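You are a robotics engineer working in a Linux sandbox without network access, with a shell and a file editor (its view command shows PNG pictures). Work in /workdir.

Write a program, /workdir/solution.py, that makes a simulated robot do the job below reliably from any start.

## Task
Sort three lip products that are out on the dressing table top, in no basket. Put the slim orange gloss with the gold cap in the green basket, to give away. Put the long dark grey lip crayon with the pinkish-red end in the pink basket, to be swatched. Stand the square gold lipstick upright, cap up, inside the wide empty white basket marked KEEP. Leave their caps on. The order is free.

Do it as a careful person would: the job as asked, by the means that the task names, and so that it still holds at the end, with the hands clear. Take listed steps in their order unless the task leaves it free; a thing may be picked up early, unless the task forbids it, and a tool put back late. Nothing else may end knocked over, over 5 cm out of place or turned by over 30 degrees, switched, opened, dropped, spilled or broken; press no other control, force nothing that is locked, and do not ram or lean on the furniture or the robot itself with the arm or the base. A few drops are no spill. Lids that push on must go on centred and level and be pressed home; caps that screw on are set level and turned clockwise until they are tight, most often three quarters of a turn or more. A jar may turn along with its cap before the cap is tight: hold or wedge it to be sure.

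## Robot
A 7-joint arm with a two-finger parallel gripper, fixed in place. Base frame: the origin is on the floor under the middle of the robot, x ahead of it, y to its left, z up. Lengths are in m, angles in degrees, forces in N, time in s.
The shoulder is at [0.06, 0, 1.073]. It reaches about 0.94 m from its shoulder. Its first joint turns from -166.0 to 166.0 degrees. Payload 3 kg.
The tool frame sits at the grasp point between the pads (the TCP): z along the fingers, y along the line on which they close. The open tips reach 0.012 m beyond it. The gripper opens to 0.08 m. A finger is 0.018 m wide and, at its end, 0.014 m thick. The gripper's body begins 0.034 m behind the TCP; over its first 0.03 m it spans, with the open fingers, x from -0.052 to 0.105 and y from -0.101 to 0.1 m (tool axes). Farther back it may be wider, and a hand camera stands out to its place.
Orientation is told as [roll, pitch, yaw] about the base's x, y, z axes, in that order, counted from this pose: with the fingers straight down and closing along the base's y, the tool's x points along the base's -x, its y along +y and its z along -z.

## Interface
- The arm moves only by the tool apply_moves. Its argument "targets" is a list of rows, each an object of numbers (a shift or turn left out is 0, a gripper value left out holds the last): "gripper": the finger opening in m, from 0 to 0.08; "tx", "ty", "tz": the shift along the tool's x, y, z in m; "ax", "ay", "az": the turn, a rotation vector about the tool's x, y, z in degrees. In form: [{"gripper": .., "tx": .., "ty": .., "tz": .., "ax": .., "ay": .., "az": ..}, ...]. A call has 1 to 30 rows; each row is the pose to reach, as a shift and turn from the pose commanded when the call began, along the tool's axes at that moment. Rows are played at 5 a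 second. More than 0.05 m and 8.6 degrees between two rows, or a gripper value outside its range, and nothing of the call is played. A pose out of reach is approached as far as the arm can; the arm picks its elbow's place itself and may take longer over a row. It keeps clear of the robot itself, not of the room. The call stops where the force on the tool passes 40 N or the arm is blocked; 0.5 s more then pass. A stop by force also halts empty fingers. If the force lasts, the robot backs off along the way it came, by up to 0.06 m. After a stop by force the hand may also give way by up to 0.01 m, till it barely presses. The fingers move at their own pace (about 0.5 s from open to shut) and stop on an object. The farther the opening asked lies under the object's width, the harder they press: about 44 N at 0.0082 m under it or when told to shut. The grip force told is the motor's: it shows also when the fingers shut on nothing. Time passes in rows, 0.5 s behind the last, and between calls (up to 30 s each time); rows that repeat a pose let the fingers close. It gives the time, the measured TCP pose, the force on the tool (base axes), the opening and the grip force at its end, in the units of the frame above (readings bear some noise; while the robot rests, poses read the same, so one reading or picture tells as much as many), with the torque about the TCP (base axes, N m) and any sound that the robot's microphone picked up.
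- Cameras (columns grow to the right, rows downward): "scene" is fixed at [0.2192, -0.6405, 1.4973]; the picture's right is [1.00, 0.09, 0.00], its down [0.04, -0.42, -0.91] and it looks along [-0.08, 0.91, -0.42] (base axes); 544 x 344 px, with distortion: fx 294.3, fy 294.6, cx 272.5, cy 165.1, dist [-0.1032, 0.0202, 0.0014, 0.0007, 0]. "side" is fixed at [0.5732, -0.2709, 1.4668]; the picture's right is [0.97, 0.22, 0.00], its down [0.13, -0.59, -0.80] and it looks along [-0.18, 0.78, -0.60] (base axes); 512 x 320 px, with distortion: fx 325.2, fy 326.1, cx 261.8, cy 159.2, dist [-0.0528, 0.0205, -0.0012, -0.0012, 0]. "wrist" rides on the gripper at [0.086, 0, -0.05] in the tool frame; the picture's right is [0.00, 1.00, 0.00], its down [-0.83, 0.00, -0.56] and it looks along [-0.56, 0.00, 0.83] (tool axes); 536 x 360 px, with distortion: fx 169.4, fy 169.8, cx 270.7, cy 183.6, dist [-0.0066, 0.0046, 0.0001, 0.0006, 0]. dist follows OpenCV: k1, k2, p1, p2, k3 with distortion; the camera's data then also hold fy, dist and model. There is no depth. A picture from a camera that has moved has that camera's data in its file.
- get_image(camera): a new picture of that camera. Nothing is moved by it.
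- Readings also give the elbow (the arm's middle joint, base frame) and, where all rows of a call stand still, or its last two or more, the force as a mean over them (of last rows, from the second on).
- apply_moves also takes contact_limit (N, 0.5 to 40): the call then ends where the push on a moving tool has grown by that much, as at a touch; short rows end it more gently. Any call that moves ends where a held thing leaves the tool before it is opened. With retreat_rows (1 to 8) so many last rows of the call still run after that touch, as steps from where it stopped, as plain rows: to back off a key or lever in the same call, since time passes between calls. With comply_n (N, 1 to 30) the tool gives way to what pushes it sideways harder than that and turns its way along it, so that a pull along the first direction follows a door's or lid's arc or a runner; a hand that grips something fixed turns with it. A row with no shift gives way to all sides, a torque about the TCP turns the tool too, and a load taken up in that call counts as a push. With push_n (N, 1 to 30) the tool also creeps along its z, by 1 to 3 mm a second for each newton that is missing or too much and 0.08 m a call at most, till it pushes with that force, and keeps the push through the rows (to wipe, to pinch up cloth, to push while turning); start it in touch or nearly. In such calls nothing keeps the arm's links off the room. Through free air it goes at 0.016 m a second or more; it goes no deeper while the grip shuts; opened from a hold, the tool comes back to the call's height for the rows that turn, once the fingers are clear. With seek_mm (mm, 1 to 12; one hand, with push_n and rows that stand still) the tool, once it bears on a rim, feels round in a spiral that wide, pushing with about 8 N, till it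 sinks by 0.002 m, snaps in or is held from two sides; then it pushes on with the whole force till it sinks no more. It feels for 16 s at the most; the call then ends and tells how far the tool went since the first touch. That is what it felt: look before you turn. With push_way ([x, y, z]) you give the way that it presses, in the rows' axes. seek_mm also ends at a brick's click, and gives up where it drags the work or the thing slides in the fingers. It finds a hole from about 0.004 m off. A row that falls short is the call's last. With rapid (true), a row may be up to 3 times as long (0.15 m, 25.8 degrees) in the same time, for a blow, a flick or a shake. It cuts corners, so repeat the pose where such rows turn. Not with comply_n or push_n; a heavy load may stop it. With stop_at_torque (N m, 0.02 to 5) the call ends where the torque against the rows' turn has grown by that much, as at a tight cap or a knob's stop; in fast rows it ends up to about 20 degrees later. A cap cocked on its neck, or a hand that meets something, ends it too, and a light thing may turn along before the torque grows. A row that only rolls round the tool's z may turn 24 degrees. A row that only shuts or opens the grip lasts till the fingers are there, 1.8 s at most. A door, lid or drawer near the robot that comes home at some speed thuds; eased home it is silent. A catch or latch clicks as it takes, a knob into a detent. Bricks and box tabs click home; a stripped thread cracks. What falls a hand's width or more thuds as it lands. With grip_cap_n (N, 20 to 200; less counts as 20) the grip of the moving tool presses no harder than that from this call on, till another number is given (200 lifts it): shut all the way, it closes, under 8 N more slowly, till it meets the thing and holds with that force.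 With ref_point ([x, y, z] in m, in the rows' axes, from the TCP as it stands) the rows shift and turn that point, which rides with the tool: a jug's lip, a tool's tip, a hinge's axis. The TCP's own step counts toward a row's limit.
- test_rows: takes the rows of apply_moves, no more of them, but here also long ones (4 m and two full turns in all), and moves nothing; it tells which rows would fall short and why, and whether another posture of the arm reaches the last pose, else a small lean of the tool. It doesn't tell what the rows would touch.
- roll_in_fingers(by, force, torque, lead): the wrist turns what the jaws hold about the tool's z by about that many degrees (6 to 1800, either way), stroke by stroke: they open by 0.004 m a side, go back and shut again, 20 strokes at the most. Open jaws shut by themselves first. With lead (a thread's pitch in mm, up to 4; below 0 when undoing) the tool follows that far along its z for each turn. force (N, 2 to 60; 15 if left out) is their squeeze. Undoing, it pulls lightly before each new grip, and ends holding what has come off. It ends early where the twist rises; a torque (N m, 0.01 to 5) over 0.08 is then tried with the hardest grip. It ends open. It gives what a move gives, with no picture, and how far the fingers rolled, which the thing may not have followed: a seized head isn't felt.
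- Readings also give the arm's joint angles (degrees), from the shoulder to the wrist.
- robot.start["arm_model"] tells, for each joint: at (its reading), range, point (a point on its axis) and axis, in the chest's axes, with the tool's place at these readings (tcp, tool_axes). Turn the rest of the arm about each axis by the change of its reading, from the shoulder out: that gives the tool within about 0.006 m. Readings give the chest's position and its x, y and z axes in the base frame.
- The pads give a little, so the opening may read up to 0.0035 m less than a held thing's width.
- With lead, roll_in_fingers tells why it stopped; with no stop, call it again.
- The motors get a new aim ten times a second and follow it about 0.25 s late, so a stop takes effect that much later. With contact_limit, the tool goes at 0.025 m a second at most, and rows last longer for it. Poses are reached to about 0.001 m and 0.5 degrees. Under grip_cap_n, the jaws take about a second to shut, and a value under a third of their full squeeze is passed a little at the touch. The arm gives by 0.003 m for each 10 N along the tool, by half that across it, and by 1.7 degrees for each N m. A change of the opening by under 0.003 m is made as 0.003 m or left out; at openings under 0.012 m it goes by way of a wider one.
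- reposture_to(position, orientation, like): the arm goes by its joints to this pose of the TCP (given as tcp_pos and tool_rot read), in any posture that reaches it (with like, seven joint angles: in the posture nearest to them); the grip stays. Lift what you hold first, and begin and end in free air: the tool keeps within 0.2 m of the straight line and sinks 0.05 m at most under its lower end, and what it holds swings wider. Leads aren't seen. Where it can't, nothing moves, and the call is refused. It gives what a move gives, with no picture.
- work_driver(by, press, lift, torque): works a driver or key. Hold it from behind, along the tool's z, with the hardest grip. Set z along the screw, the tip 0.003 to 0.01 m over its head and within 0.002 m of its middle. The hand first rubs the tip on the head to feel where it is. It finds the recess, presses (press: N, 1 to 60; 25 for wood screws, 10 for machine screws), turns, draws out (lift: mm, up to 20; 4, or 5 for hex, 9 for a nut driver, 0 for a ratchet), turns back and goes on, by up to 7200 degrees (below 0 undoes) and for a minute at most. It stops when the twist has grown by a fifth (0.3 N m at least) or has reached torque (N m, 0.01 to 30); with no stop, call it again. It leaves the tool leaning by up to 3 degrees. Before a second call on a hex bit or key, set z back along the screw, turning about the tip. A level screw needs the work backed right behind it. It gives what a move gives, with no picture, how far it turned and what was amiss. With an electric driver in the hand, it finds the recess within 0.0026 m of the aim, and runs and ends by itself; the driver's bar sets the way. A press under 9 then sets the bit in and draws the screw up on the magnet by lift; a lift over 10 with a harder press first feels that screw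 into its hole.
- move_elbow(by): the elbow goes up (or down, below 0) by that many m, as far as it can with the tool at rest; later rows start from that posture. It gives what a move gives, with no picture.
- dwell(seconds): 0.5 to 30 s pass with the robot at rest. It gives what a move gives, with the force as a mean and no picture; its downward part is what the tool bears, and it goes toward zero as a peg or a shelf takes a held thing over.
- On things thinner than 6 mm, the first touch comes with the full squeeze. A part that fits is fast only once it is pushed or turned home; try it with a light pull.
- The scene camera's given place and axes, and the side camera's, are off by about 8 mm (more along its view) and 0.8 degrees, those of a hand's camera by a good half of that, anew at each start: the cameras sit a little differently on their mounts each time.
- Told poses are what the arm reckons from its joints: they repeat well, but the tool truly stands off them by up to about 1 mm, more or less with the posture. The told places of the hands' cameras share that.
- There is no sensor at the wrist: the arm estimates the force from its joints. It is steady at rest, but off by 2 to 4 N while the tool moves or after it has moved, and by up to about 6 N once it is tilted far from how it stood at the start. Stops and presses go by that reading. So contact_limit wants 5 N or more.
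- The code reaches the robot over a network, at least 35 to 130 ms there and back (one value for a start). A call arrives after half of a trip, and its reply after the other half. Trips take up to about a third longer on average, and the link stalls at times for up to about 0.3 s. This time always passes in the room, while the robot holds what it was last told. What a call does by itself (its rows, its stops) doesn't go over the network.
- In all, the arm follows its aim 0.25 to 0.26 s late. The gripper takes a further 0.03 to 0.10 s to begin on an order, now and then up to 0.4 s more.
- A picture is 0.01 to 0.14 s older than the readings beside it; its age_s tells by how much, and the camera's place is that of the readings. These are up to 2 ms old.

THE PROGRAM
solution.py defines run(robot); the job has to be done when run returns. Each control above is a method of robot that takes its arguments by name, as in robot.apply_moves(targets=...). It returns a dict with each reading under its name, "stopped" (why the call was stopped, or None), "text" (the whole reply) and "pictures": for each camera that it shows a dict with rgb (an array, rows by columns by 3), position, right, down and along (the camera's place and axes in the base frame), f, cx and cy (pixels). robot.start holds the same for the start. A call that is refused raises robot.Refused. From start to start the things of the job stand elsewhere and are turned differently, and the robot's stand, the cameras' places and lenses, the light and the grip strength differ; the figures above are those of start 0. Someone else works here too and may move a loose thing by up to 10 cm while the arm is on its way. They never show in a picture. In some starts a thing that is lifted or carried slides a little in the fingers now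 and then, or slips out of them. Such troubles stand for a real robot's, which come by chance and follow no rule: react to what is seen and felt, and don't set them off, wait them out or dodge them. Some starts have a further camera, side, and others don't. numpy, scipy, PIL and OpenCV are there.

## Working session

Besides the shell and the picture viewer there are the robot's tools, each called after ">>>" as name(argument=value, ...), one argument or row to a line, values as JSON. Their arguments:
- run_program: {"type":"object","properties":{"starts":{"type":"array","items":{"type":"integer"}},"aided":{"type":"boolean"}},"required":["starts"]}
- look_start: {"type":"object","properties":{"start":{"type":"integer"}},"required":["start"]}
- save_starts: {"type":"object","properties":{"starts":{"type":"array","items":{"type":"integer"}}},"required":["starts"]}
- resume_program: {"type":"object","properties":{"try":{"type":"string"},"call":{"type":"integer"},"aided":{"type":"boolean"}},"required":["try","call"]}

Start 0 reads:
time_s: 0.0
tcp_pos: [-0.0437, 0.5028, 1.0858]
tool_rot: [-0.1, -0.2, 0.0]
contact_force: [0.0, 0.0, 0.0]
torque: [0.0, 0.0, 0.0]
gripper_width: 0.0799
finger_force: 0.0
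joint angles: [27.8, -19.4, 68.5, 123.1, 19.7, 65.6, 86.8]
elbow: [-0.043, 0.0321, 1.381]
chest position: [0.0, 0.0, 1.0731]
chest axes: [[1.0, 0.0004, 0.0], [-0.0004, 1.0, 0.0], [0.0, 0.0, 1.0]]
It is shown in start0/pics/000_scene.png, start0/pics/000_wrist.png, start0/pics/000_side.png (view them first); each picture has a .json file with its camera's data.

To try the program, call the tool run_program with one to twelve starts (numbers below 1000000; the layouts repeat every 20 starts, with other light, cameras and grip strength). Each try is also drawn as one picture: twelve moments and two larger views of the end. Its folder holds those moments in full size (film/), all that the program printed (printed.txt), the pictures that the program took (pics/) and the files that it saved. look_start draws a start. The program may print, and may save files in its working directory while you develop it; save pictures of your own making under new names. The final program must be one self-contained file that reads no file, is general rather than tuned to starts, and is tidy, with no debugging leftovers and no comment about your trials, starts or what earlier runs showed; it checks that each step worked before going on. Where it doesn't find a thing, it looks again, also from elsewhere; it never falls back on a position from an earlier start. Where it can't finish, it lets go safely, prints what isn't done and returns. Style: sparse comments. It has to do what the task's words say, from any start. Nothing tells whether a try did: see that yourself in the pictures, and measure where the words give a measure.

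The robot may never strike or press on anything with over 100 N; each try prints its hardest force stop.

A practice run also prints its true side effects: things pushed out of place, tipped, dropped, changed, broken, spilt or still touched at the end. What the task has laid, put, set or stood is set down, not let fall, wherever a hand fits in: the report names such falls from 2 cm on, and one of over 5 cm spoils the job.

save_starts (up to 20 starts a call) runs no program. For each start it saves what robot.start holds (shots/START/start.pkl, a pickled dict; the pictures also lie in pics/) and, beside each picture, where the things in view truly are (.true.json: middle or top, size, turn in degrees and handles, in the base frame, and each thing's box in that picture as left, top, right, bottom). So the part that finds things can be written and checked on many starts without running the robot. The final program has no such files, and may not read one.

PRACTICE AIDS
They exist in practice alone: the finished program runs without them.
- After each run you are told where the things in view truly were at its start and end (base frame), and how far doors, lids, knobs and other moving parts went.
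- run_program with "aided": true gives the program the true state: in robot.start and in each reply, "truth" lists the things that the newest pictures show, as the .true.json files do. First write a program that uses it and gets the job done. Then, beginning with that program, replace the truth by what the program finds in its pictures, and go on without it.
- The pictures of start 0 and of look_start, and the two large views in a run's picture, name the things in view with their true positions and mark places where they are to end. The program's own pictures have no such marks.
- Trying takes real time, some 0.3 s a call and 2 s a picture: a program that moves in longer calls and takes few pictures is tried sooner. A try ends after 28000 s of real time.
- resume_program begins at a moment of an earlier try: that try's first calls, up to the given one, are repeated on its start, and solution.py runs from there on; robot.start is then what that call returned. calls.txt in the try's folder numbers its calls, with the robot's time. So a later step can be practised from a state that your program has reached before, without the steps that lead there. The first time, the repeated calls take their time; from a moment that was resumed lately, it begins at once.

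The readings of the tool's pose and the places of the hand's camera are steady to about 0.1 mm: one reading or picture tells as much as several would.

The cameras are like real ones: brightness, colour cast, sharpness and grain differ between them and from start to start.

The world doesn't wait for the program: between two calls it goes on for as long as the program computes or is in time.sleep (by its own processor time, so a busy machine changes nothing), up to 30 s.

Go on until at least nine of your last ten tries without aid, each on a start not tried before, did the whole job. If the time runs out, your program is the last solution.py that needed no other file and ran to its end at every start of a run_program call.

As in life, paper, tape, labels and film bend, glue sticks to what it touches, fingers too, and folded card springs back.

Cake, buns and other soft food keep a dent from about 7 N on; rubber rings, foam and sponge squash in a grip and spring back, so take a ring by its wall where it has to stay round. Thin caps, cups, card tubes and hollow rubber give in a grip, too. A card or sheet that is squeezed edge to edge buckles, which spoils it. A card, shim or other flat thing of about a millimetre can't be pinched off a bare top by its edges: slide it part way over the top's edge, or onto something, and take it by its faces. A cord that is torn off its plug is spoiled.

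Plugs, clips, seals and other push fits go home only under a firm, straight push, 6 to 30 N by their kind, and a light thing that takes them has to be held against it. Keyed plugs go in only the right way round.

```bash
cd /workdir && ls -laR . | head -50 && cat start0/pics/*.json
```

```text
.:
total 16
drwxr-xr-x  4 agent agent 4096 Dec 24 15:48 .
drwxr-xr-x 22 root  root  4096 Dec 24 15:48 ..
drwxr-xr-x  2 agent agent 4096 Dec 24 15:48 pics
drwxr-xr-x  3 agent agent 4096 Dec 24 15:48 start0

./pics:
total 8
drwxr-xr-x 2 agent agent 4096 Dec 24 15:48 .
drwxr-xr-x 4 agent agent 4096 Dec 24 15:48 ..

./start0:
total 12
drwxr-xr-x 3 agent agent 4096 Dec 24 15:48 .
drwxr-xr-x 4 agent agent 4096 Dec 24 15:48 ..
drwxr-xr-x 2 agent agent 4096 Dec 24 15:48 pics

./start0/pics:
total 792
drwxr-xr-x 2 agent agent   4096 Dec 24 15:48 .
drwxr-xr-x 3 agent agent   4096 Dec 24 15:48 ..
-rw-r--r-- 1 agent agent    275 Jan  1  1970 000_scene.json
-rw-r--r-- 1 agent agent 251061 Jan  1  1970 000_scene.png
-rw-r--r-- 1 agent agent    276 Jan  1  1970 000_side.json
-rw-r--r-- 1 agent agent 245598 Jan  1  1970 000_side.png
-rw-r--r-- 1 agent agent    274 Jan  1  1970 000_wrist.json
-rw-r--r-- 1 agent agent 286941 Jan  1  1970 000_wrist.png
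{"position": [0.2192, -0.6405, 1.4973], "right": [0.9963, 0.0858, 0.0], "down": [0.0358, -0.4158, -0.9087], "along": [-0.078, 0.9054, -0.4173], "f": 294.3, "cx": 272.5, "cy": 165.1, "fy": 294.6, "dist": [-0.1032, 0.0202, 0.0014, 0.0007, 0], "model": "radial", "age_s": 0.036}{"position": [0.5732, -0.2709, 1.4668], "right": [0.975, 0.2223, 0.0], "down": [0.1338, -0.5868, -0.7986], "along": [-0.1775, 0.7786, -0.6019], "f": 325.2, "cx": 261.8, "cy": 159.2, "fy": 326.1, "dist": [-0.0528, 0.0205, -0.0012, -0.0012, 0], "model": "radial", "age_s": 0.04}{"position": [-0.1295, 0.5035, 1.136], "right": [0.0005, 1.0, -0.0016], "down": [0.8256, 0.0006, 0.5644], "along": [0.5644, -0.0016, -0.8256], "f": 169.4, "cx": 270.7, "cy": 183.6, "fy": 169.8, "dist": [-0.0066, 0.0046, 0.0001, 0.0006, 0], "model": "radial", "age_s": 0.021}
```

View /workdir/start0/pics/000_scene.png

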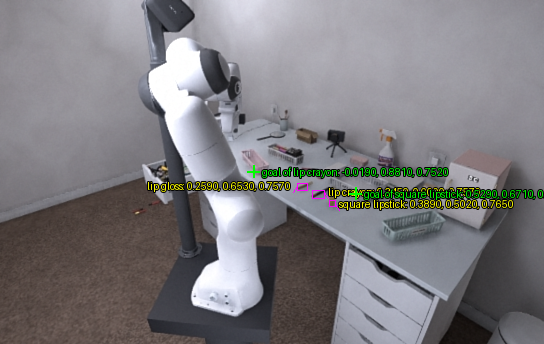

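View /workdir/start0/pics/000_wrist.png

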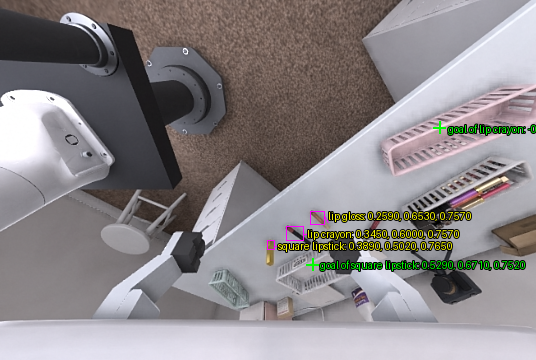

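View /workdir/start0/pics/000_side.png

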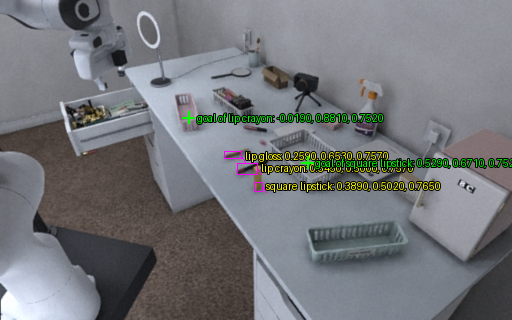

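>>> save_starts(
  starts=[0,1,2,3,4,5,6,7,8,9,10,11,12,13,14,15,16,17,18,19],
)

```text
shots/0: start.pkl, pics/000_scene.true.json, pics/000_wrist.true.json, pics/000_side.true.json
shots/1: start.pkl, pics/000_scene.true.json, pics/000_wrist.true.json, pics/000_side.true.json
shots/2: start.pkl, pics/000_scene.true.json, pics/000_wrist.true.json, pics/000_side.true.json
shots/3: start.pkl, pics/000_scene.true.json, pics/000_wrist.true.json, pics/000_side.true.json
shots/4: start.pkl, pics/000_scene.true.json, pics/000_wrist.true.json, pics/000_side.true.json
shots/5: start.pkl, pics/000_scene.true.json, pics/000_wrist.true.json, pics/000_side.true.json
shots/6: start.pkl, pics/000_scene.true.json, pics/000_wrist.true.json, pics/000_side.true.json
shots/7: start.pkl, pics/000_scene.true.json, pics/000_wrist.true.json, pics/000_side.true.json
shots/8: start.pkl, pics/000_scene.true.json, pics/000_wrist.true.json, pics/000_side.true.json
shots/9: start.pkl, pics/000_scene.true.json, pics/000_wrist.true.json, pics/000_side.true.json
shots/10: start.pkl, pics/000_scene.true.json, pics/000_wrist.true.json, pics/000_side.true.json
shots/11: start.pkl, pics/000_scene.true.json, pics/000_wrist.true.json, pics/000_side.true.json
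shots/12: start.pkl, pics/000_scene.true.json, pics/000_wrist.true.json, pics/000_side.true.json
shots/13: start.pkl, pics/000_scene.true.json, pics/000_wrist.true.json, pics/000_side.true.json
shots/14: start.pkl, pics/000_scene.true.json, pics/000_wrist.true.json, pics/000_side.true.json
shots/15: start.pkl, pics/000_scene.true.json, pics/000_wrist.true.json, pics/000_side.true.json
shots/16: start.pkl, pics/000_scene.true.json, pics/000_wrist.true.json, pics/000_side.true.json
shots/17: start.pkl, pics/000_scene.true.json, pics/000_wrist.true.json, pics/000_side.true.json
shots/18: start.pkl, pics/000_scene.true.json, pics/000_wrist.true.json, pics/000_side.true.json
shots/19: start.pkl, pics/000_scene.true.json, pics/000_wrist.true.json, pics/000_side.true.json
```

```bash
cd /workdir && nproc && free -g && python3 -V && python3 -c "
import cv2, scipy, numpy; print(cv2.__version__, scipy.__version__, numpy.__version__)"; pip list 2>/dev/null
```

```text
2
               total        used        free      shared  buff/cache   available
Mem:               3           0           3           0           0           3
Swap:              0           0           0
Python 3.13.15
4.12.0 1.16.1 2.3.5
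```

```bash
cd /workdir && ls shots/0 shots/0/pics; cat shots/0/pics/*.true.json; python3 -c "
import pickle
d=pickle.load(open('shots/0/start.pkl','rb'))
for k,v in d.items():
    if k=='pictures':
        for c,p in v.items(): print(c,{a:(b if a!='rgb' else b.shape) for a,b in p.items()})
    else: print(k,v)
"
```

```text
shots/0:
pics
start.pkl

shots/0/pics:
000_scene.json
000_scene.png
000_scene.true.json
000_side.json
000_side.png
000_side.true.json
000_wrist.json
000_wrist.png
000_wrist.true.json
{"time_s": 0.0, "things": [{"name": "lip gloss", "centre": [0.259, 0.653, 0.757], "size": [0.015, 0.015, 0.07], "yaw": -47.0, "tilt": 90, "foot_top_z": [0.749, 0.766], "box": [297, 183, 307, 190]}, {"name": "lip crayon", "centre": [0.345, 0.6, 0.757], "size": [0.014, 0.014, 0.118], "yaw": -45.0, "tilt": 90, "foot_top_z": [0.749, 0.766], "box": [312, 190, 324, 198]}, {"name": "to swatch basket", "top": [-0.019, 0.881, 0.752], "size": [0.233, 0.061], "yaw": 120.0}, {"name": "square lipstick", "centre": [0.389, 0.502, 0.765], "size": [0.02, 0.02, 0.031], "yaw": -45.0, "tilt": 0, "foot_top_z": [0.75, 0.781], "box": [329, 200, 335, 206]}, {"name": "keep basket", "top": [0.529, 0.671, 0.752], "size": [0.234, 0.154], "yaw": -45.0}]}{"time_s": 0.0, "things": [{"name": "lip gloss", "centre": [0.259, 0.653, 0.757], "size": [0.015, 0.015, 0.07], "yaw": -47.0, "tilt": 90, "foot_top_z": [0.749, 0.766], "box": [224, 151, 241, 158]}, {"name": "lip crayon", "centre": [0.345, 0.6, 0.757], "size": [0.014, 0.014, 0.118], "yaw": -45.0, "tilt": 90, "foot_top_z": [0.749, 0.766], "box": [237, 163, 257, 174]}, {"name": "to swatch basket", "top": [-0.019, 0.881, 0.752], "size": [0.233, 0.061], "yaw": 120.0}, {"name": "square lipstick", "centre": [0.389, 0.502, 0.765], "size": [0.02, 0.02, 0.031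], "yaw": -45.0, "tilt": 0, "foot_top_z": [0.75, 0.781], "box": [254, 182, 262, 191]}, {"name": "keep basket", "top": [0.529, 0.671, 0.752], "size": [0.234, 0.154], "yaw": -45.0}]}{"time_s": 0.0, "things": [{"name": "lip gloss", "centre": [0.259, 0.653, 0.757], "size": [0.015, 0.015, 0.07], "yaw": -47.0, "tilt": 90, "foot_top_z": [0.749, 0.766], "box": [310, 211, 324, 224]}, {"name": "lip crayon", "centre": [0.345, 0.6, 0.757], "size": [0.014, 0.014, 0.118], "yaw": -45.0, "tilt": 90, "foot_top_z": [0.749, 0.766], "box": [286, 226, 303, 240]}, {"name": "to swatch basket", "top": [-0.019, 0.881, 0.752], "size": [0.233, 0.061], "yaw": 120.0}, {"name": "square lipstick", "centre": [0.389, 0.502, 0.765], "size": [0.02, 0.02, 0.031], "yaw": -45.0, "tilt": 0, "foot_top_z": [0.75, 0.781], "box": [267, 240, 274, 249]}, {"name": "keep basket", "top": [0.529, 0.671, 0.752], "size": [0.234, 0.154], "yaw": -45.0}]}stopped None
text time_s: 0.0
tcp_pos: [-0.0437, 0.5028, 1.0858]
tool_rot: [-0.1, -0.2, 0.0]
contact_force: [0.0, 0.0, 0.0]
torque: [0.0, 0.0, 0.0]
gripper_width: 0.0799
finger_force: 0.0
joint angles: [27.8, -19.4, 68.5, 123.1, 19.7, 65.6, 86.8]
elbow: [-0.043, 0.0321, 1.381]
chest position: [0.0, 0.0, 1.0731]
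chest axes: [[1.0, 0.0004, 0.0], [-0.0004, 1.0, 0.0], [0.0, 0.0, 1.0]]
time_s 0.0
tcp_pos [-0.0437, 0.5028, 1.0858]
tool_rot [-0.1, -0.2, 0.0]
contact_force [0.0, 0.0, 0.0]
torque [0.0, 0.0, 0.0]
gripper_width 0.0799
finger_force 0.0
joint angles [27.8, -19.4, 68.5, 123.1, 19.7, 65.6, 86.8]
elbow [-0.043, 0.0321, 1.381]
chest position [0.0, 0.0, 1.0731]
chest axes [[1.0, 0.0004, 0.0], [-0.0004, 1.0, 0.0], [0.0, 0.0, 1.0]]
scene {'position': array([ 0.2192, -0.6405,  1.4973]), 'right': array([0.9963, 0.0858, 0.    ]), 'down': array([ 0.0358, -0.4158, -0.9087]), 'along': array([-0.078 ,  0.9054, -0.4173]), 'f': 294.3, 'cx': 272.5, 'cy': 165.1, 'fy': 294.6, 'dist': array([-0.1032,  0.0202,  0.0014,  0.0007,  0.    ]), 'model': 'radial', 'age_s': 0.036, 'rgb': (344, 544, 3)}
wrist {'position': array([-0.1295,  0.5035,  1.136 ]), 'right': array([ 5.0e-04,  1.0e+00, -1.6e-03]), 'down': array([8.256e-01, 6.000e-04, 5.644e-01]), 'along': array([ 0.5644, -0.0016, -0.8256]), 'f': 169.4, 'cx': 270.7, 'cy': 183.6, 'fy': 169.8, 'dist': array([-0.0066,  0.0046,  0.0001,  0.0006,  0.    ]), 'model': 'radial', 'age_s': 0.021, 'rgb': (360, 536, 3)}
side {'position': array([ 0.5732, -0.2709,  1.4668]), 'right': array([0.975 , 0.2223, 0.    ]), 'down': array([ 0.1338, -0.5868, -0.7986]), 'along': array([-0.1775,  0.7786, -0.6019]), 'f': 325.2, 'cx': 261.8, 'cy': 159.2, 'fy': 326.1, 'dist': array([-0.0528,  0.0205, -0.0012, -0.0012,  0.    ]), 'model': 'radial', 'age_s': 0.04, 'rgb': (320, 512, 3)}
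arm_model {'at': [27.77, -19.39, 68.55, 123.14, 19.67, 65.6, 86.79], 'range': [[-164.0, 164.0], [-99.0, 99.0], [-164.0, 164.0], [6.0, 174.0], [-164.0, 164.0], [-33.0, 179.0], [-209.0, 119.0]], 'point': [[0.06, 0.0, 0.0], [0.06, 0.0, 0.0], [-0.0328, -0.0489, 0.2981], [-0.0434, 0.0323, 0.3081], [-0.0492, 0.415, 0.2198], [-0.0492, 0.415, 0.2198], [-0.0439, 0.5027, 0.1127]], 'axis': [[0.0, 0.0, 1.0], [-0.466, 0.8848, 0.0], [-0.2938, -0.1547, 0.9433], [-0.9472, -0.0855, -0.3091], [0.053, 0.9088, -0.4139], [-0.9984, 0.057, -0.0028], [0.0027, -0.0011, -1.0]], 'slides': [False, False, False, False, False, False, False], 'tcp': [-0.0436, 0.5026, 0.0127], 'tool_axes': [[-1.0, 0.0011, -0.0027], [0.0011, 1.0, -0.0011], [0.0027, -0.0011, -1.0]]}
```

```bash
cd /workdir && python3 -c "
import pickle,json,glob
for s in range(20):
    d=pickle.load(open(f'shots/{s}/start.pkl','rb'))
    th={}
    for f in glob.glob(f'shots/{s}/pics/*.true.json'):
        for t in json.load(open(f))['things']: th[t['name']]=t
    print(s,d['tcp_pos'],d['tool_rot'],d['joint angles'],d['chest position'],list(d['pictures']))
    for n,t in sorted(th.items()):
        print('    ',n,t.get('centre',t.get('top')),t['size'],t['yaw'],t.get('tilt'),t.get('foot_top_z'))
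"
python3 -c "
import cv2,numpy as np
for cam in ['scene','side','wrist']:
  for g in range(2):
    ims=[]
    for s in range(g*10,g*10+10):
        im=cv2.imread(f'/workdir/shots/{s}/pics/000_{cam}.png')
        im=cv2.resize(im,(544,344)); cv2.putText(im,str(s),(5,25),0,0.8,(0,255,255),2); ims.append(im)
    ims+= [np.zeros_like(ims[0])]*2
    cv2.imwrite(f'/tmp/m_{cam}{g}.png',np.vstack([np.hstack(ims[i:i+3]) for i in range(0,12,3)]))
"
```

```text
0 [-0.0437, 0.5028, 1.0858] [-0.1, -0.2, 0.0] [27.8, -19.4, 68.5, 123.1, 19.7, 65.6, 86.8] [0.0, 0.0, 1.0731] ['scene', 'wrist', 'side']
     keep basket [0.529, 0.671, 0.752] [0.234, 0.154] -45.0 None None
     lip crayon [0.345, 0.6, 0.757] [0.014, 0.014, 0.118] -45.0 90 [0.749, 0.766]
     lip gloss [0.259, 0.653, 0.757] [0.015, 0.015, 0.07] -47.0 90 [0.749, 0.766]
     square lipstick [0.389, 0.502, 0.765] [0.02, 0.02, 0.031] -45.0 0 [0.75, 0.781]
     to swatch basket [-0.019, 0.881, 0.752] [0.233, 0.061] 120.0 None None
1 [0.3775, 0.2704, 1.059] [0.0, 0.0, 0.0] [39.7, -21.9, 0.7, 143.5, 0.3, 58.4, 40.2] [0.0, -0.0001, 1.0731] ['scene', 'wrist', 'side']
     give away basket [0.635, 0.413, 0.778] [0.255, 0.083, 0.056] -141.0 0 [0.75, 0.806]
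     keep basket [0.564, 0.706, 0.752] [0.234, 0.154] -45.0 None None
     lip crayon [0.381, 0.636, 0.757] [0.014, 0.014, 0.118] -45.0 90 [0.749, 0.766]
     lip gloss [0.294, 0.689, 0.757] [0.015, 0.015, 0.07] -47.0 90 [0.749, 0.766]
     square lipstick [0.424, 0.538, 0.765] [0.02, 0.02, 0.031] -45.0 0 [0.75, 0.781]
     square lipstick cap [0.424, 0.538, 0.809] [0.02, 0.02, 0.055] -45.0 0 [0.781, 0.836]
     to swatch basket [0.167, 0.774, 0.752] [0.233, 0.061] -147.0 None None
2 [-0.0044, 0.3874, 1.091] [0.0, 0.0, 0.0] [59.3, -35.1, 35.5, 143.1, 21.1, 68.1, 81.4] [0.0, 0.0, 1.0729] ['scene', 'wrist', 'side']
     give away basket [0.645, 0.246, 0.752] [0.233, 0.061] 138.0 None None
     keep basket [0.635, 0.635, 0.752] [0.234, 0.154] -45.0 None None
     lip crayon [0.451, 0.565, 0.757] [0.014, 0.014, 0.118] -45.0 90 [0.749, 0.766]
     lip gloss [0.365, 0.618, 0.757] [0.015, 0.015, 0.07] -47.0 90 [0.749, 0.766]
     square lipstick [0.495, 0.467, 0.765] [0.02, 0.02, 0.031] -45.0 0 [0.75, 0.781]
     to swatch basket [0.167, 0.759, 0.752] [0.233, 0.061] -31.0 None None
3 [0.4761, 0.1214, 1.0432] [0.0, -0.1, 0.0] [15.3, -17.8, 0.9, 142.2, 0.3, 55.5, 16.0] [0.0, -0.0001, 1.073] ['scene', 'wrist', 'side']
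     give away basket [0.74, 0.371, 0.752] [0.233, 0.061] -49.0 None None
     keep basket [0.529, 0.67, 0.752] [0.234, 0.154] -45.0 None None
     lip crayon [0.346, 0.6, 0.757] [0.014, 0.014, 0.118] -45.0 90 [0.749, 0.766]
     lip gloss [0.259, 0.653, 0.757] [0.015, 0.015, 0.07] -47.0 90 [0.749, 0.766]
     square lipstick [0.389, 0.502, 0.765] [0.02, 0.02, 0.031] -45.0 0 [0.75, 0.781]
     to swatch basket [0.092, 0.774, 0.752] [0.233, 0.061] 2.0 None None
4 [0.2439, 0.3843, 1.0247] [0.1, 0.0, 0.0] [64.3, -17.7, 0.1, 145.1, 0.1, 52.6, 64.4] [-0.0003, -0.0002, 1.0729] ['scene', 'wrist', 'side']
     give away basket [0.722, 0.353, 0.752] [0.233, 0.061] 49.0 None None
     keep basket [0.564, 0.635, 0.752] [0.234, 0.154] -45.0 None None
     lip crayon [0.381, 0.565, 0.757] [0.014, 0.014, 0.118] -45.0 90 [0.749, 0.766]
     lip crayon cap [0.408, 0.593, 0.757] [0.014, 0.014, 0.048] -45.0 90 [0.749, 0.766]
     lip gloss [0.295, 0.618, 0.757] [0.015, 0.015, 0.07] -47.0 90 [0.749, 0.766]
     lip gloss wand cap [0.309, 0.632, 0.757] [0.015, 0.015, 0.086] -47.0 90 [0.749, 0.766]
     square lipstick [0.424, 0.467, 0.765] [0.02, 0.02, 0.031] -45.0 0 [0.75, 0.781]
     square lipstick cap [0.424, 0.467, 0.809] [0.02, 0.02, 0.055] -45.0 0 [0.781, 0.836]
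     to swatch basket [0.034, 0.734, 0.752] [0.233, 0.061] 133.0 None None
5 [0.0513, 0.517, 1.0864] [0.0, -0.1, 0.1] [66.7, -6.4, 23.5, 123.1, 2.8, 62.8, 88.7] [-0.0, 0.0003, 1.0731] ['scene', 'wrist', 'side']
     give away basket [0.639, 0.326, 0.752] [0.233, 0.061] -178.0 None None
     keep basket [0.529, 0.67, 0.752] [0.234, 0.154] -45.0 None None
     lip crayon [0.346, 0.6, 0.757] [0.014, 0.014, 0.118] -45.0 90 [0.749, 0.766]
     lip gloss [0.259, 0.653, 0.757] [0.015, 0.015, 0.07] -47.0 90 [0.749, 0.766]
     lip gloss wand cap [0.274, 0.667, 0.757] [0.015, 0.015, 0.086] -47.0 90 [0.749, 0.766]
     square lipstick [0.389, 0.502, 0.765] [0.02, 0.02, 0.031] -45.0 0 [0.75, 0.781]
     square lipstick cap [0.389, 0.502, 0.809] [0.02, 0.02, 0.055] -45.0 0 [0.781, 0.836]
     to swatch basket [0.077, 0.742, 0.778] [0.255, 0.083, 0.056] 130.0 0 [0.75, 0.806]
6 [0.4201, 0.2414, 1.0582] [0.0, 0.0, -0.1] [33.4, -18.8, 0.4, 140.9, 0.2, 57.9, 33.8] [0.0001, -0.0001, 1.073] ['scene', 'wrist', 'side']
     give away basket [0.661, 0.268, 0.778] [0.255, 0.083, 0.056] 18.0 0 [0.75, 0.806]
     keep basket [0.529, 0.6, 0.752] [0.234, 0.154] -45.0 None None
     lip crayon [0.345, 0.53, 0.757] [0.014, 0.014, 0.118] -45.0 90 [0.749, 0.766]
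     lip crayon cap [0.373, 0.557, 0.757] [0.014, 0.014, 0.048] -45.0 90 [0.749, 0.766]
     lip gloss [0.259, 0.583, 0.757] [0.015, 0.015, 0.07] -47.0 90 [0.749, 0.766]
     square lipstick [0.389, 0.431, 0.765] [0.02, 0.02, 0.031] -45.0 0 [0.75, 0.781]
     square lipstick cap [0.389, 0.431, 0.809] [0.02, 0.02, 0.055] -45.0 0 [0.781, 0.836]
     to swatch basket [0.092, 0.677, 0.752] [0.233, 0.061] 119.0 None None
7 [0.1726, 0.4688, 1.0686] [-0.1, 0.0, 0.0] [75.6, -10.8, 0.9, 131.2, 0.2, 59.7, 76.3] [0.0001, -0.0001, 1.0729] ['scene', 'wrist', 'side']
     keep basket [0.529, 0.6, 0.752] [0.234, 0.154] -45.0 None None
     lip crayon [0.346, 0.529, 0.757] [0.014, 0.014, 0.118] -45.0 90 [0.749, 0.766]
     lip crayon cap [0.373, 0.557, 0.757] [0.014, 0.014, 0.048] -45.0 90 [0.749, 0.766]
     lip gloss [0.259, 0.583, 0.757] [0.015, 0.015, 0.07] -47.0 90 [0.749, 0.766]
     lip gloss wand cap [0.274, 0.596, 0.757] [0.015, 0.015, 0.086] -47.0 90 [0.749, 0.766]
     round liquid lipstick [0.281, 0.774, 0.758] [0.017, 0.017, 0.066] -94.0 90 [0.748, 0.768]
     square lipstick [0.389, 0.431, 0.765] [0.02, 0.02, 0.031] -45.0 0 [0.75, 0.781]
     square lipstick cap [0.389, 0.431, 0.809] [0.02, 0.02, 0.055] -45.0 0 [0.781, 0.836]
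     to swatch basket [0.059, 0.727, 0.778] [0.255, 0.083, 0.056] 25.0 0 [0.75, 0.806]
8 [0.1217, 0.4541, 1.0545] [0.0, 0.0, 0.0] [76.3, -14.2, 5.7, 136.8, 1.7, 57.4, 81.0] [-0.0002, 0.0, 1.0732] ['scene', 'wrist', 'side']
     give away basket [0.643, 0.333, 0.752] [0.233, 0.061] -39.0 None None
     keep basket [0.6, 0.67, 0.752] [0.234, 0.154] -45.0 None None
     lip crayon [0.416, 0.6, 0.757] [0.014, 0.014, 0.118] -45.0 90 [0.749, 0.766]
     lip gloss [0.33, 0.653, 0.757] [0.015, 0.015, 0.07] -47.0 90 [0.749, 0.766]
     lip gloss wand cap [0.345, 0.667, 0.757] [0.015, 0.015, 0.086] -47.0 90 [0.749, 0.766]
     square lipstick [0.46, 0.502, 0.765] [0.02, 0.02, 0.031] -45.0 0 [0.75, 0.781]
     square lipstick cap [0.46, 0.502, 0.809] [0.02, 0.02, 0.055] -45.0 0 [0.781, 0.836]
     to swatch basket [0.131, 0.829, 0.752] [0.233, 0.061] 112.0 None None
9 [0.3302, 0.452, 1.0581] [0.1, 0.0, -0.1] [58.7, -2.8, 0.4, 123.9, 0.1, 58.9, 59.1] [0.0001, -0.0, 1.0729] ['scene', 'wrist', 'side']
     give away basket [0.747, 0.22, 0.752] [0.233, 0.061] 65.0 None None
     keep basket [0.674, 0.523, 0.752] [0.234, 0.154] 113.0 None None
     lip crayon [0.452, 0.565, 0.757] [0.014, 0.014, 0.118] -45.0 90 [0.749, 0.766]
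     lip crayon cap [0.479, 0.592, 0.757] [0.014, 0.014, 0.048] -45.0 90 [0.749, 0.766]
     lip gloss [0.365, 0.618, 0.757] [0.015, 0.015, 0.07] -47.0 90 [0.749, 0.766]
     lip gloss wand cap [0.38, 0.632, 0.757] [0.015, 0.015, 0.086] -47.0 90 [0.749, 0.766]
     square lipstick [0.495, 0.467, 0.765] [0.02, 0.02, 0.031] -45.0 0 [0.75, 0.781]
     square lipstick cap [0.495, 0.467, 0.809] [0.02, 0.02, 0.055] -45.0 0 [0.781, 0.836]
     to swatch basket [0.149, 0.767, 0.752] [0.233, 0.061] -1.0 None None
10 [0.3078, 0.4593, 1.0319] [0.0, 0.0, 0.0] [60.4, -1.9, 1.2, 126.9, 0.1, 55.1, 61.6] [0.0001, -0.0001, 1.0729] ['scene', 'wrist', 'side']
     give away basket [0.721, 0.403, 0.752] [0.233, 0.061] -113.0 None None
     keep basket [0.564, 0.706, 0.778] [0.256, 0.176, 0.056] -45.0 0 [0.75, 0.806]
     lip crayon [0.381, 0.636, 0.757] [0.014, 0.014, 0.118] -45.0 90 [0.749, 0.766]
     lip crayon cap [0.408, 0.663, 0.757] [0.014, 0.014, 0.048] -45.0 90 [0.749, 0.766]
     lip gloss [0.294, 0.689, 0.757] [0.015, 0.015, 0.07] -47.0 90 [0.749, 0.766]
     lip gloss wand cap [0.309, 0.703, 0.757] [0.015, 0.015, 0.086] -47.0 90 [0.749, 0.766]
     square lipstick [0.424, 0.538, 0.765] [0.02, 0.02, 0.031] -45.0 0 [0.75, 0.781]
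     square lipstick cap [0.424, 0.538, 0.809] [0.02, 0.02, 0.055] -45.0 0 [0.781, 0.836]
     to swatch basket [0.071, 0.841, 0.752] [0.233, 0.061] 10.0 None None
11 [0.3713, 0.0967, 1.0795] [0.0, 0.0, 0.0] [36.3, -43.2, -17.0, 154.7, -12.5, 67.8, 28.5] [-0.0001, 0.0001, 1.073] ['scene', 'wrist', 'side']
     give away basket [0.685, 0.374, 0.752] [0.233, 0.061] -133.0 None None
     keep basket [0.635, 0.635, 0.752] [0.234, 0.154] -45.0 None None
     lip crayon [0.452, 0.565, 0.757] [0.014, 0.014, 0.118] -45.0 90 [0.749, 0.766]
     lip gloss [0.365, 0.618, 0.757] [0.015, 0.015, 0.07] -47.0 90 [0.749, 0.766]
     square lipstick [0.495, 0.467, 0.765] [0.02, 0.02, 0.031] -45.0 0 [0.75, 0.781]
     to swatch basket [0.175, 0.782, 0.752] [0.233, 0.061] -66.0 None None
12 [0.2636, 0.4763, 1.0201] [0.1, 0.1, -0.1] [64.9, -1.7, 1.9, 128.6, 0.2, 53.1, 66.8] [0.0001, 0.0, 1.0729] ['scene', 'wrist', 'side']
     give away basket [0.69, 0.321, 0.752] [0.233, 0.061] 148.0 None None
     keep basket [0.635, 0.635, 0.752] [0.234, 0.154] -45.0 None None
     lip crayon [0.451, 0.565, 0.757] [0.014, 0.014, 0.118] -45.0 90 [0.749, 0.766]
     lip crayon cap [0.479, 0.593, 0.757] [0.014, 0.014, 0.048] -45.0 90 [0.749, 0.766]
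     lip gloss [0.365, 0.618, 0.757] [0.015, 0.015, 0.07] -47.0 90 [0.749, 0.766]
     lip gloss wand cap [0.38, 0.632, 0.757] [0.015, 0.015, 0.086] -47.0 90 [0.749, 0.766]
     round liquid lipstick [0.386, 0.809, 0.758] [0.017, 0.017, 0.066] -94.0 90 [0.748, 0.768]
     square lipstick [0.495, 0.467, 0.765] [0.02, 0.02, 0.031] -45.0 0 [0.75, 0.781]
     square lipstick cap [0.495, 0.467, 0.809] [0.02, 0.02, 0.055] -45.0 0 [0.781, 0.836]
     to swatch basket [0.076, 0.823, 0.752] [0.233, 0.061] 119.0 None None
13 [0.4521, 0.2352, 0.9975] [0.0, 0.0, 0.1] [30.9, -9.8, 0.1, 141.5, 0.0, 48.3, 30.9] [0.0001, -0.0002, 1.073] ['scene', 'wrist', 'side']
     give away basket [0.52, 0.411, 0.778] [0.255, 0.083, 0.056] -68.0 0 [0.75, 0.806]
     keep basket [0.529, 0.671, 0.752] [0.234, 0.154] -45.0 None None
     lip crayon [0.345, 0.6, 0.757] [0.014, 0.014, 0.118] -45.0 90 [0.749, 0.766]
     lip gloss [0.259, 0.653, 0.757] [0.015, 0.015, 0.07] -47.0 90 [0.749, 0.766]
     square lipstick [0.389, 0.502, 0.765] [0.02, 0.02, 0.031] -45.0 0 [0.75, 0.781]
     square lipstick cap [0.389, 0.502, 0.809] [0.02, 0.02, 0.055] -45.0 0 [0.781, 0.836]
     to swatch basket [-0.005, 0.871, 0.752] [0.233, 0.061] 130.0 None None
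14 [0.0737, 0.4037, 1.0643] [0.0, 0.0, 0.0] [69.3, -25.9, 17.6, 144.9, 8.7, 60.2, 80.9] [-0.0001, -0.0001, 1.0729] ['scene', 'wrist', 'side']
     give away basket [0.713, 0.344, 0.752] [0.233, 0.061] 58.0 None None
     keep basket [0.494, 0.635, 0.752] [0.234, 0.154] -45.0 None None
     lip crayon [0.31, 0.565, 0.757] [0.014, 0.014, 0.118] -45.0 90 [0.749, 0.766]
     lip crayon cap [0.338, 0.592, 0.757] [0.014, 0.014, 0.048] -45.0 90 [0.749, 0.766]
     lip gloss [0.224, 0.618, 0.757] [0.015, 0.015, 0.07] -47.0 90 [0.749, 0.766]
     lip gloss wand cap [0.239, 0.632, 0.757] [0.015, 0.015, 0.086] -47.0 90 [0.749, 0.766]
     square lipstick [0.354, 0.467, 0.765] [0.02, 0.02, 0.031] -45.0 0 [0.75, 0.781]
     square lipstick cap [0.354, 0.467, 0.809] [0.02, 0.02, 0.055] -45.0 0 [0.781, 0.836]
     to swatch basket [-0.021, 0.823, 0.752] [0.233, 0.061] -171.0 None None
15 [0.3071, 0.3687, 0.9868] [0.0, 0.0, 0.0] [55.6, -11.0, 0.6, 144.6, 0.1, 46.4, 56.0] [-0.0001, 0.0002, 1.0729] ['scene', 'wrist', 'side']
     give away basket [0.503, 0.279, 0.778] [0.255, 0.083, 0.056] -97.0 0 [0.75, 0.806]
     keep basket [0.529, 0.6, 0.778] [0.256, 0.176, 0.056] -45.0 0 [0.75, 0.806]
     lip crayon [0.345, 0.53, 0.757] [0.014, 0.014, 0.118] -45.0 90 [0.749, 0.766]
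     lip crayon cap [0.373, 0.557, 0.757] [0.014, 0.014, 0.048] -45.0 90 [0.749, 0.766]
     lip gloss [0.259, 0.583, 0.757] [0.015, 0.015, 0.07] -47.0 90 [0.749, 0.766]
     lip gloss wand cap [0.274, 0.596, 0.757] [0.015, 0.015, 0.086] -47.0 90 [0.749, 0.766]
     square lipstick [0.389, 0.431, 0.765] [0.02, 0.02, 0.031] -45.0 0 [0.75, 0.781]
     square lipstick cap [0.389, 0.431, 0.809] [0.02, 0.02, 0.055] -45.0 0 [0.781, 0.836]
     to swatch basket [0.094, 0.682, 0.778] [0.255, 0.083, 0.056] -23.0 0 [0.75, 0.806]
16 [0.0208, 0.4593, 0.9988] [0.0, 0.0, 0.0] [55.5, -11.9, 39.1, 140.5, 9.9, 49.2, 87.5] [0.0, -0.0001, 1.0731] ['scene', 'wrist', 'side']
     give away basket [0.484, 0.287, 0.752] [0.233, 0.061] -53.0 None None
     keep basket [0.529, 0.6, 0.752] [0.234, 0.154] -45.0 None None
     lip crayon [0.346, 0.529, 0.757] [0.014, 0.014, 0.118] -45.0 90 [0.749, 0.766]
     lip crayon cap [0.373, 0.557, 0.757] [0.014, 0.014, 0.048] -45.0 90 [0.749, 0.766]
     lip gloss [0.259, 0.583, 0.757] [0.015, 0.015, 0.07] -47.0 90 [0.749, 0.766]
     lip gloss wand cap [0.274, 0.596, 0.757] [0.015, 0.015, 0.086] -47.0 90 [0.749, 0.766]
     square lipstick [0.389, 0.431, 0.765] [0.02, 0.02, 0.031] -45.0 0 [0.75, 0.781]
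     square lipstick cap [0.389, 0.431, 0.809] [0.02, 0.02, 0.055] -45.0 0 [0.781, 0.836]
     to swatch basket [-0.006, 0.799, 0.778] [0.255, 0.083, 0.056] 99.0 0 [0.75, 0.806]
17 [0.0913, 0.4209, 1.0419] [0.0, 0.0, 0.0] [72.6, -20.2, 12.7, 144.2, 5.3, 55.7, 81.6] [0.0, -0.0001, 1.073] ['scene', 'wrist', 'side']
     give away basket [0.579, 0.192, 0.752] [0.233, 0.061] -98.0 None None
     keep basket [0.564, 0.564, 0.752] [0.234, 0.154] -45.0 None None
     lip crayon [0.381, 0.494, 0.757] [0.014, 0.014, 0.118] -45.0 90 [0.749, 0.766]
     lip crayon cap [0.408, 0.522, 0.757] [0.014, 0.014, 0.048] -45.0 90 [0.749, 0.766]
     lip gloss [0.295, 0.547, 0.757] [0.015, 0.015, 0.07] -47.0 90 [0.749, 0.766]
     lip gloss wand cap [0.31, 0.561, 0.757] [0.015, 0.015, 0.086] -47.0 90 [0.749, 0.766]
     square lipstick [0.424, 0.396, 0.765] [0.02, 0.02, 0.031] -45.0 0 [0.75, 0.781]
     square lipstick cap [0.424, 0.396, 0.809] [0.02, 0.02, 0.055] -45.0 0 [0.781, 0.836]
     to swatch basket [0.059, 0.68, 0.778] [0.255, 0.083, 0.056] -71.0 0 [0.75, 0.806]
18 [0.36, 0.3253, 1.0733] [0.0, 0.0, 0.0] [45.7, -18.1, 1.5, 137.8, 0.6, 60.3, 46.9] [0.0001, -0.0, 1.073] ['scene', 'wrist', 'side']
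     give away basket [0.803, 0.333, 0.752] [0.233, 0.061] -103.0 None None
     keep basket [0.6, 0.6, 0.752] [0.234, 0.154] -45.0 None None
     lip crayon [0.416, 0.529, 0.757] [0.014, 0.014, 0.118] -45.0 90 [0.749, 0.766]
     lip crayon cap [0.444, 0.557, 0.757] [0.014, 0.014, 0.048] -45.0 90 [0.749, 0.766]
     lip gloss [0.33, 0.583, 0.757] [0.015, 0.015, 0.07] -47.0 90 [0.749, 0.766]
     lip gloss wand cap [0.345, 0.596, 0.757] [0.015, 0.015, 0.086] -47.0 90 [0.749, 0.766]
     square lipstick [0.46, 0.431, 0.765] [0.02, 0.02, 0.031] -45.0 0 [0.75, 0.781]
     square lipstick cap [0.46, 0.431, 0.809] [0.02, 0.02, 0.055] -45.0 0 [0.781, 0.836]
     to swatch basket [0.238, 0.607, 0.778] [0.255, 0.083, 0.056] -136.0 0 [0.75, 0.806]
19 [0.4106, 0.2183, 1.0166] [0.1, 0.0, 0.0] [31.7, -19.3, 0.2, 147.9, 0.1, 51.4, 31.8] [-0.0001, -0.0001, 1.073] ['scene', 'wrist', 'side']
     give away basket [0.715, 0.175, 0.778] [0.255, 0.083, 0.056] -119.0 0 [0.75, 0.806]
     keep basket [0.599, 0.6, 0.752] [0.234, 0.154] -45.0 None None
     lip crayon [0.416, 0.53, 0.757] [0.014, 0.014, 0.118] -45.0 90 [0.749, 0.766]
     lip crayon cap [0.444, 0.557, 0.757] [0.014, 0.014, 0.048] -45.0 90 [0.749, 0.766]
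     lip gloss [0.33, 0.583, 0.757] [0.015, 0.015, 0.07] -47.0 90 [0.749, 0.766]
     square lipstick [0.459, 0.432, 0.765] [0.02, 0.02, 0.031] -45.0 0 [0.75, 0.781]
     square lipstick cap [0.459, 0.432, 0.809] [0.02, 0.02, 0.055] -45.0 0 [0.781, 0.836]
     to swatch basket [0.115, 0.781, 0.752] [0.233, 0.061] 119.0 None None
```

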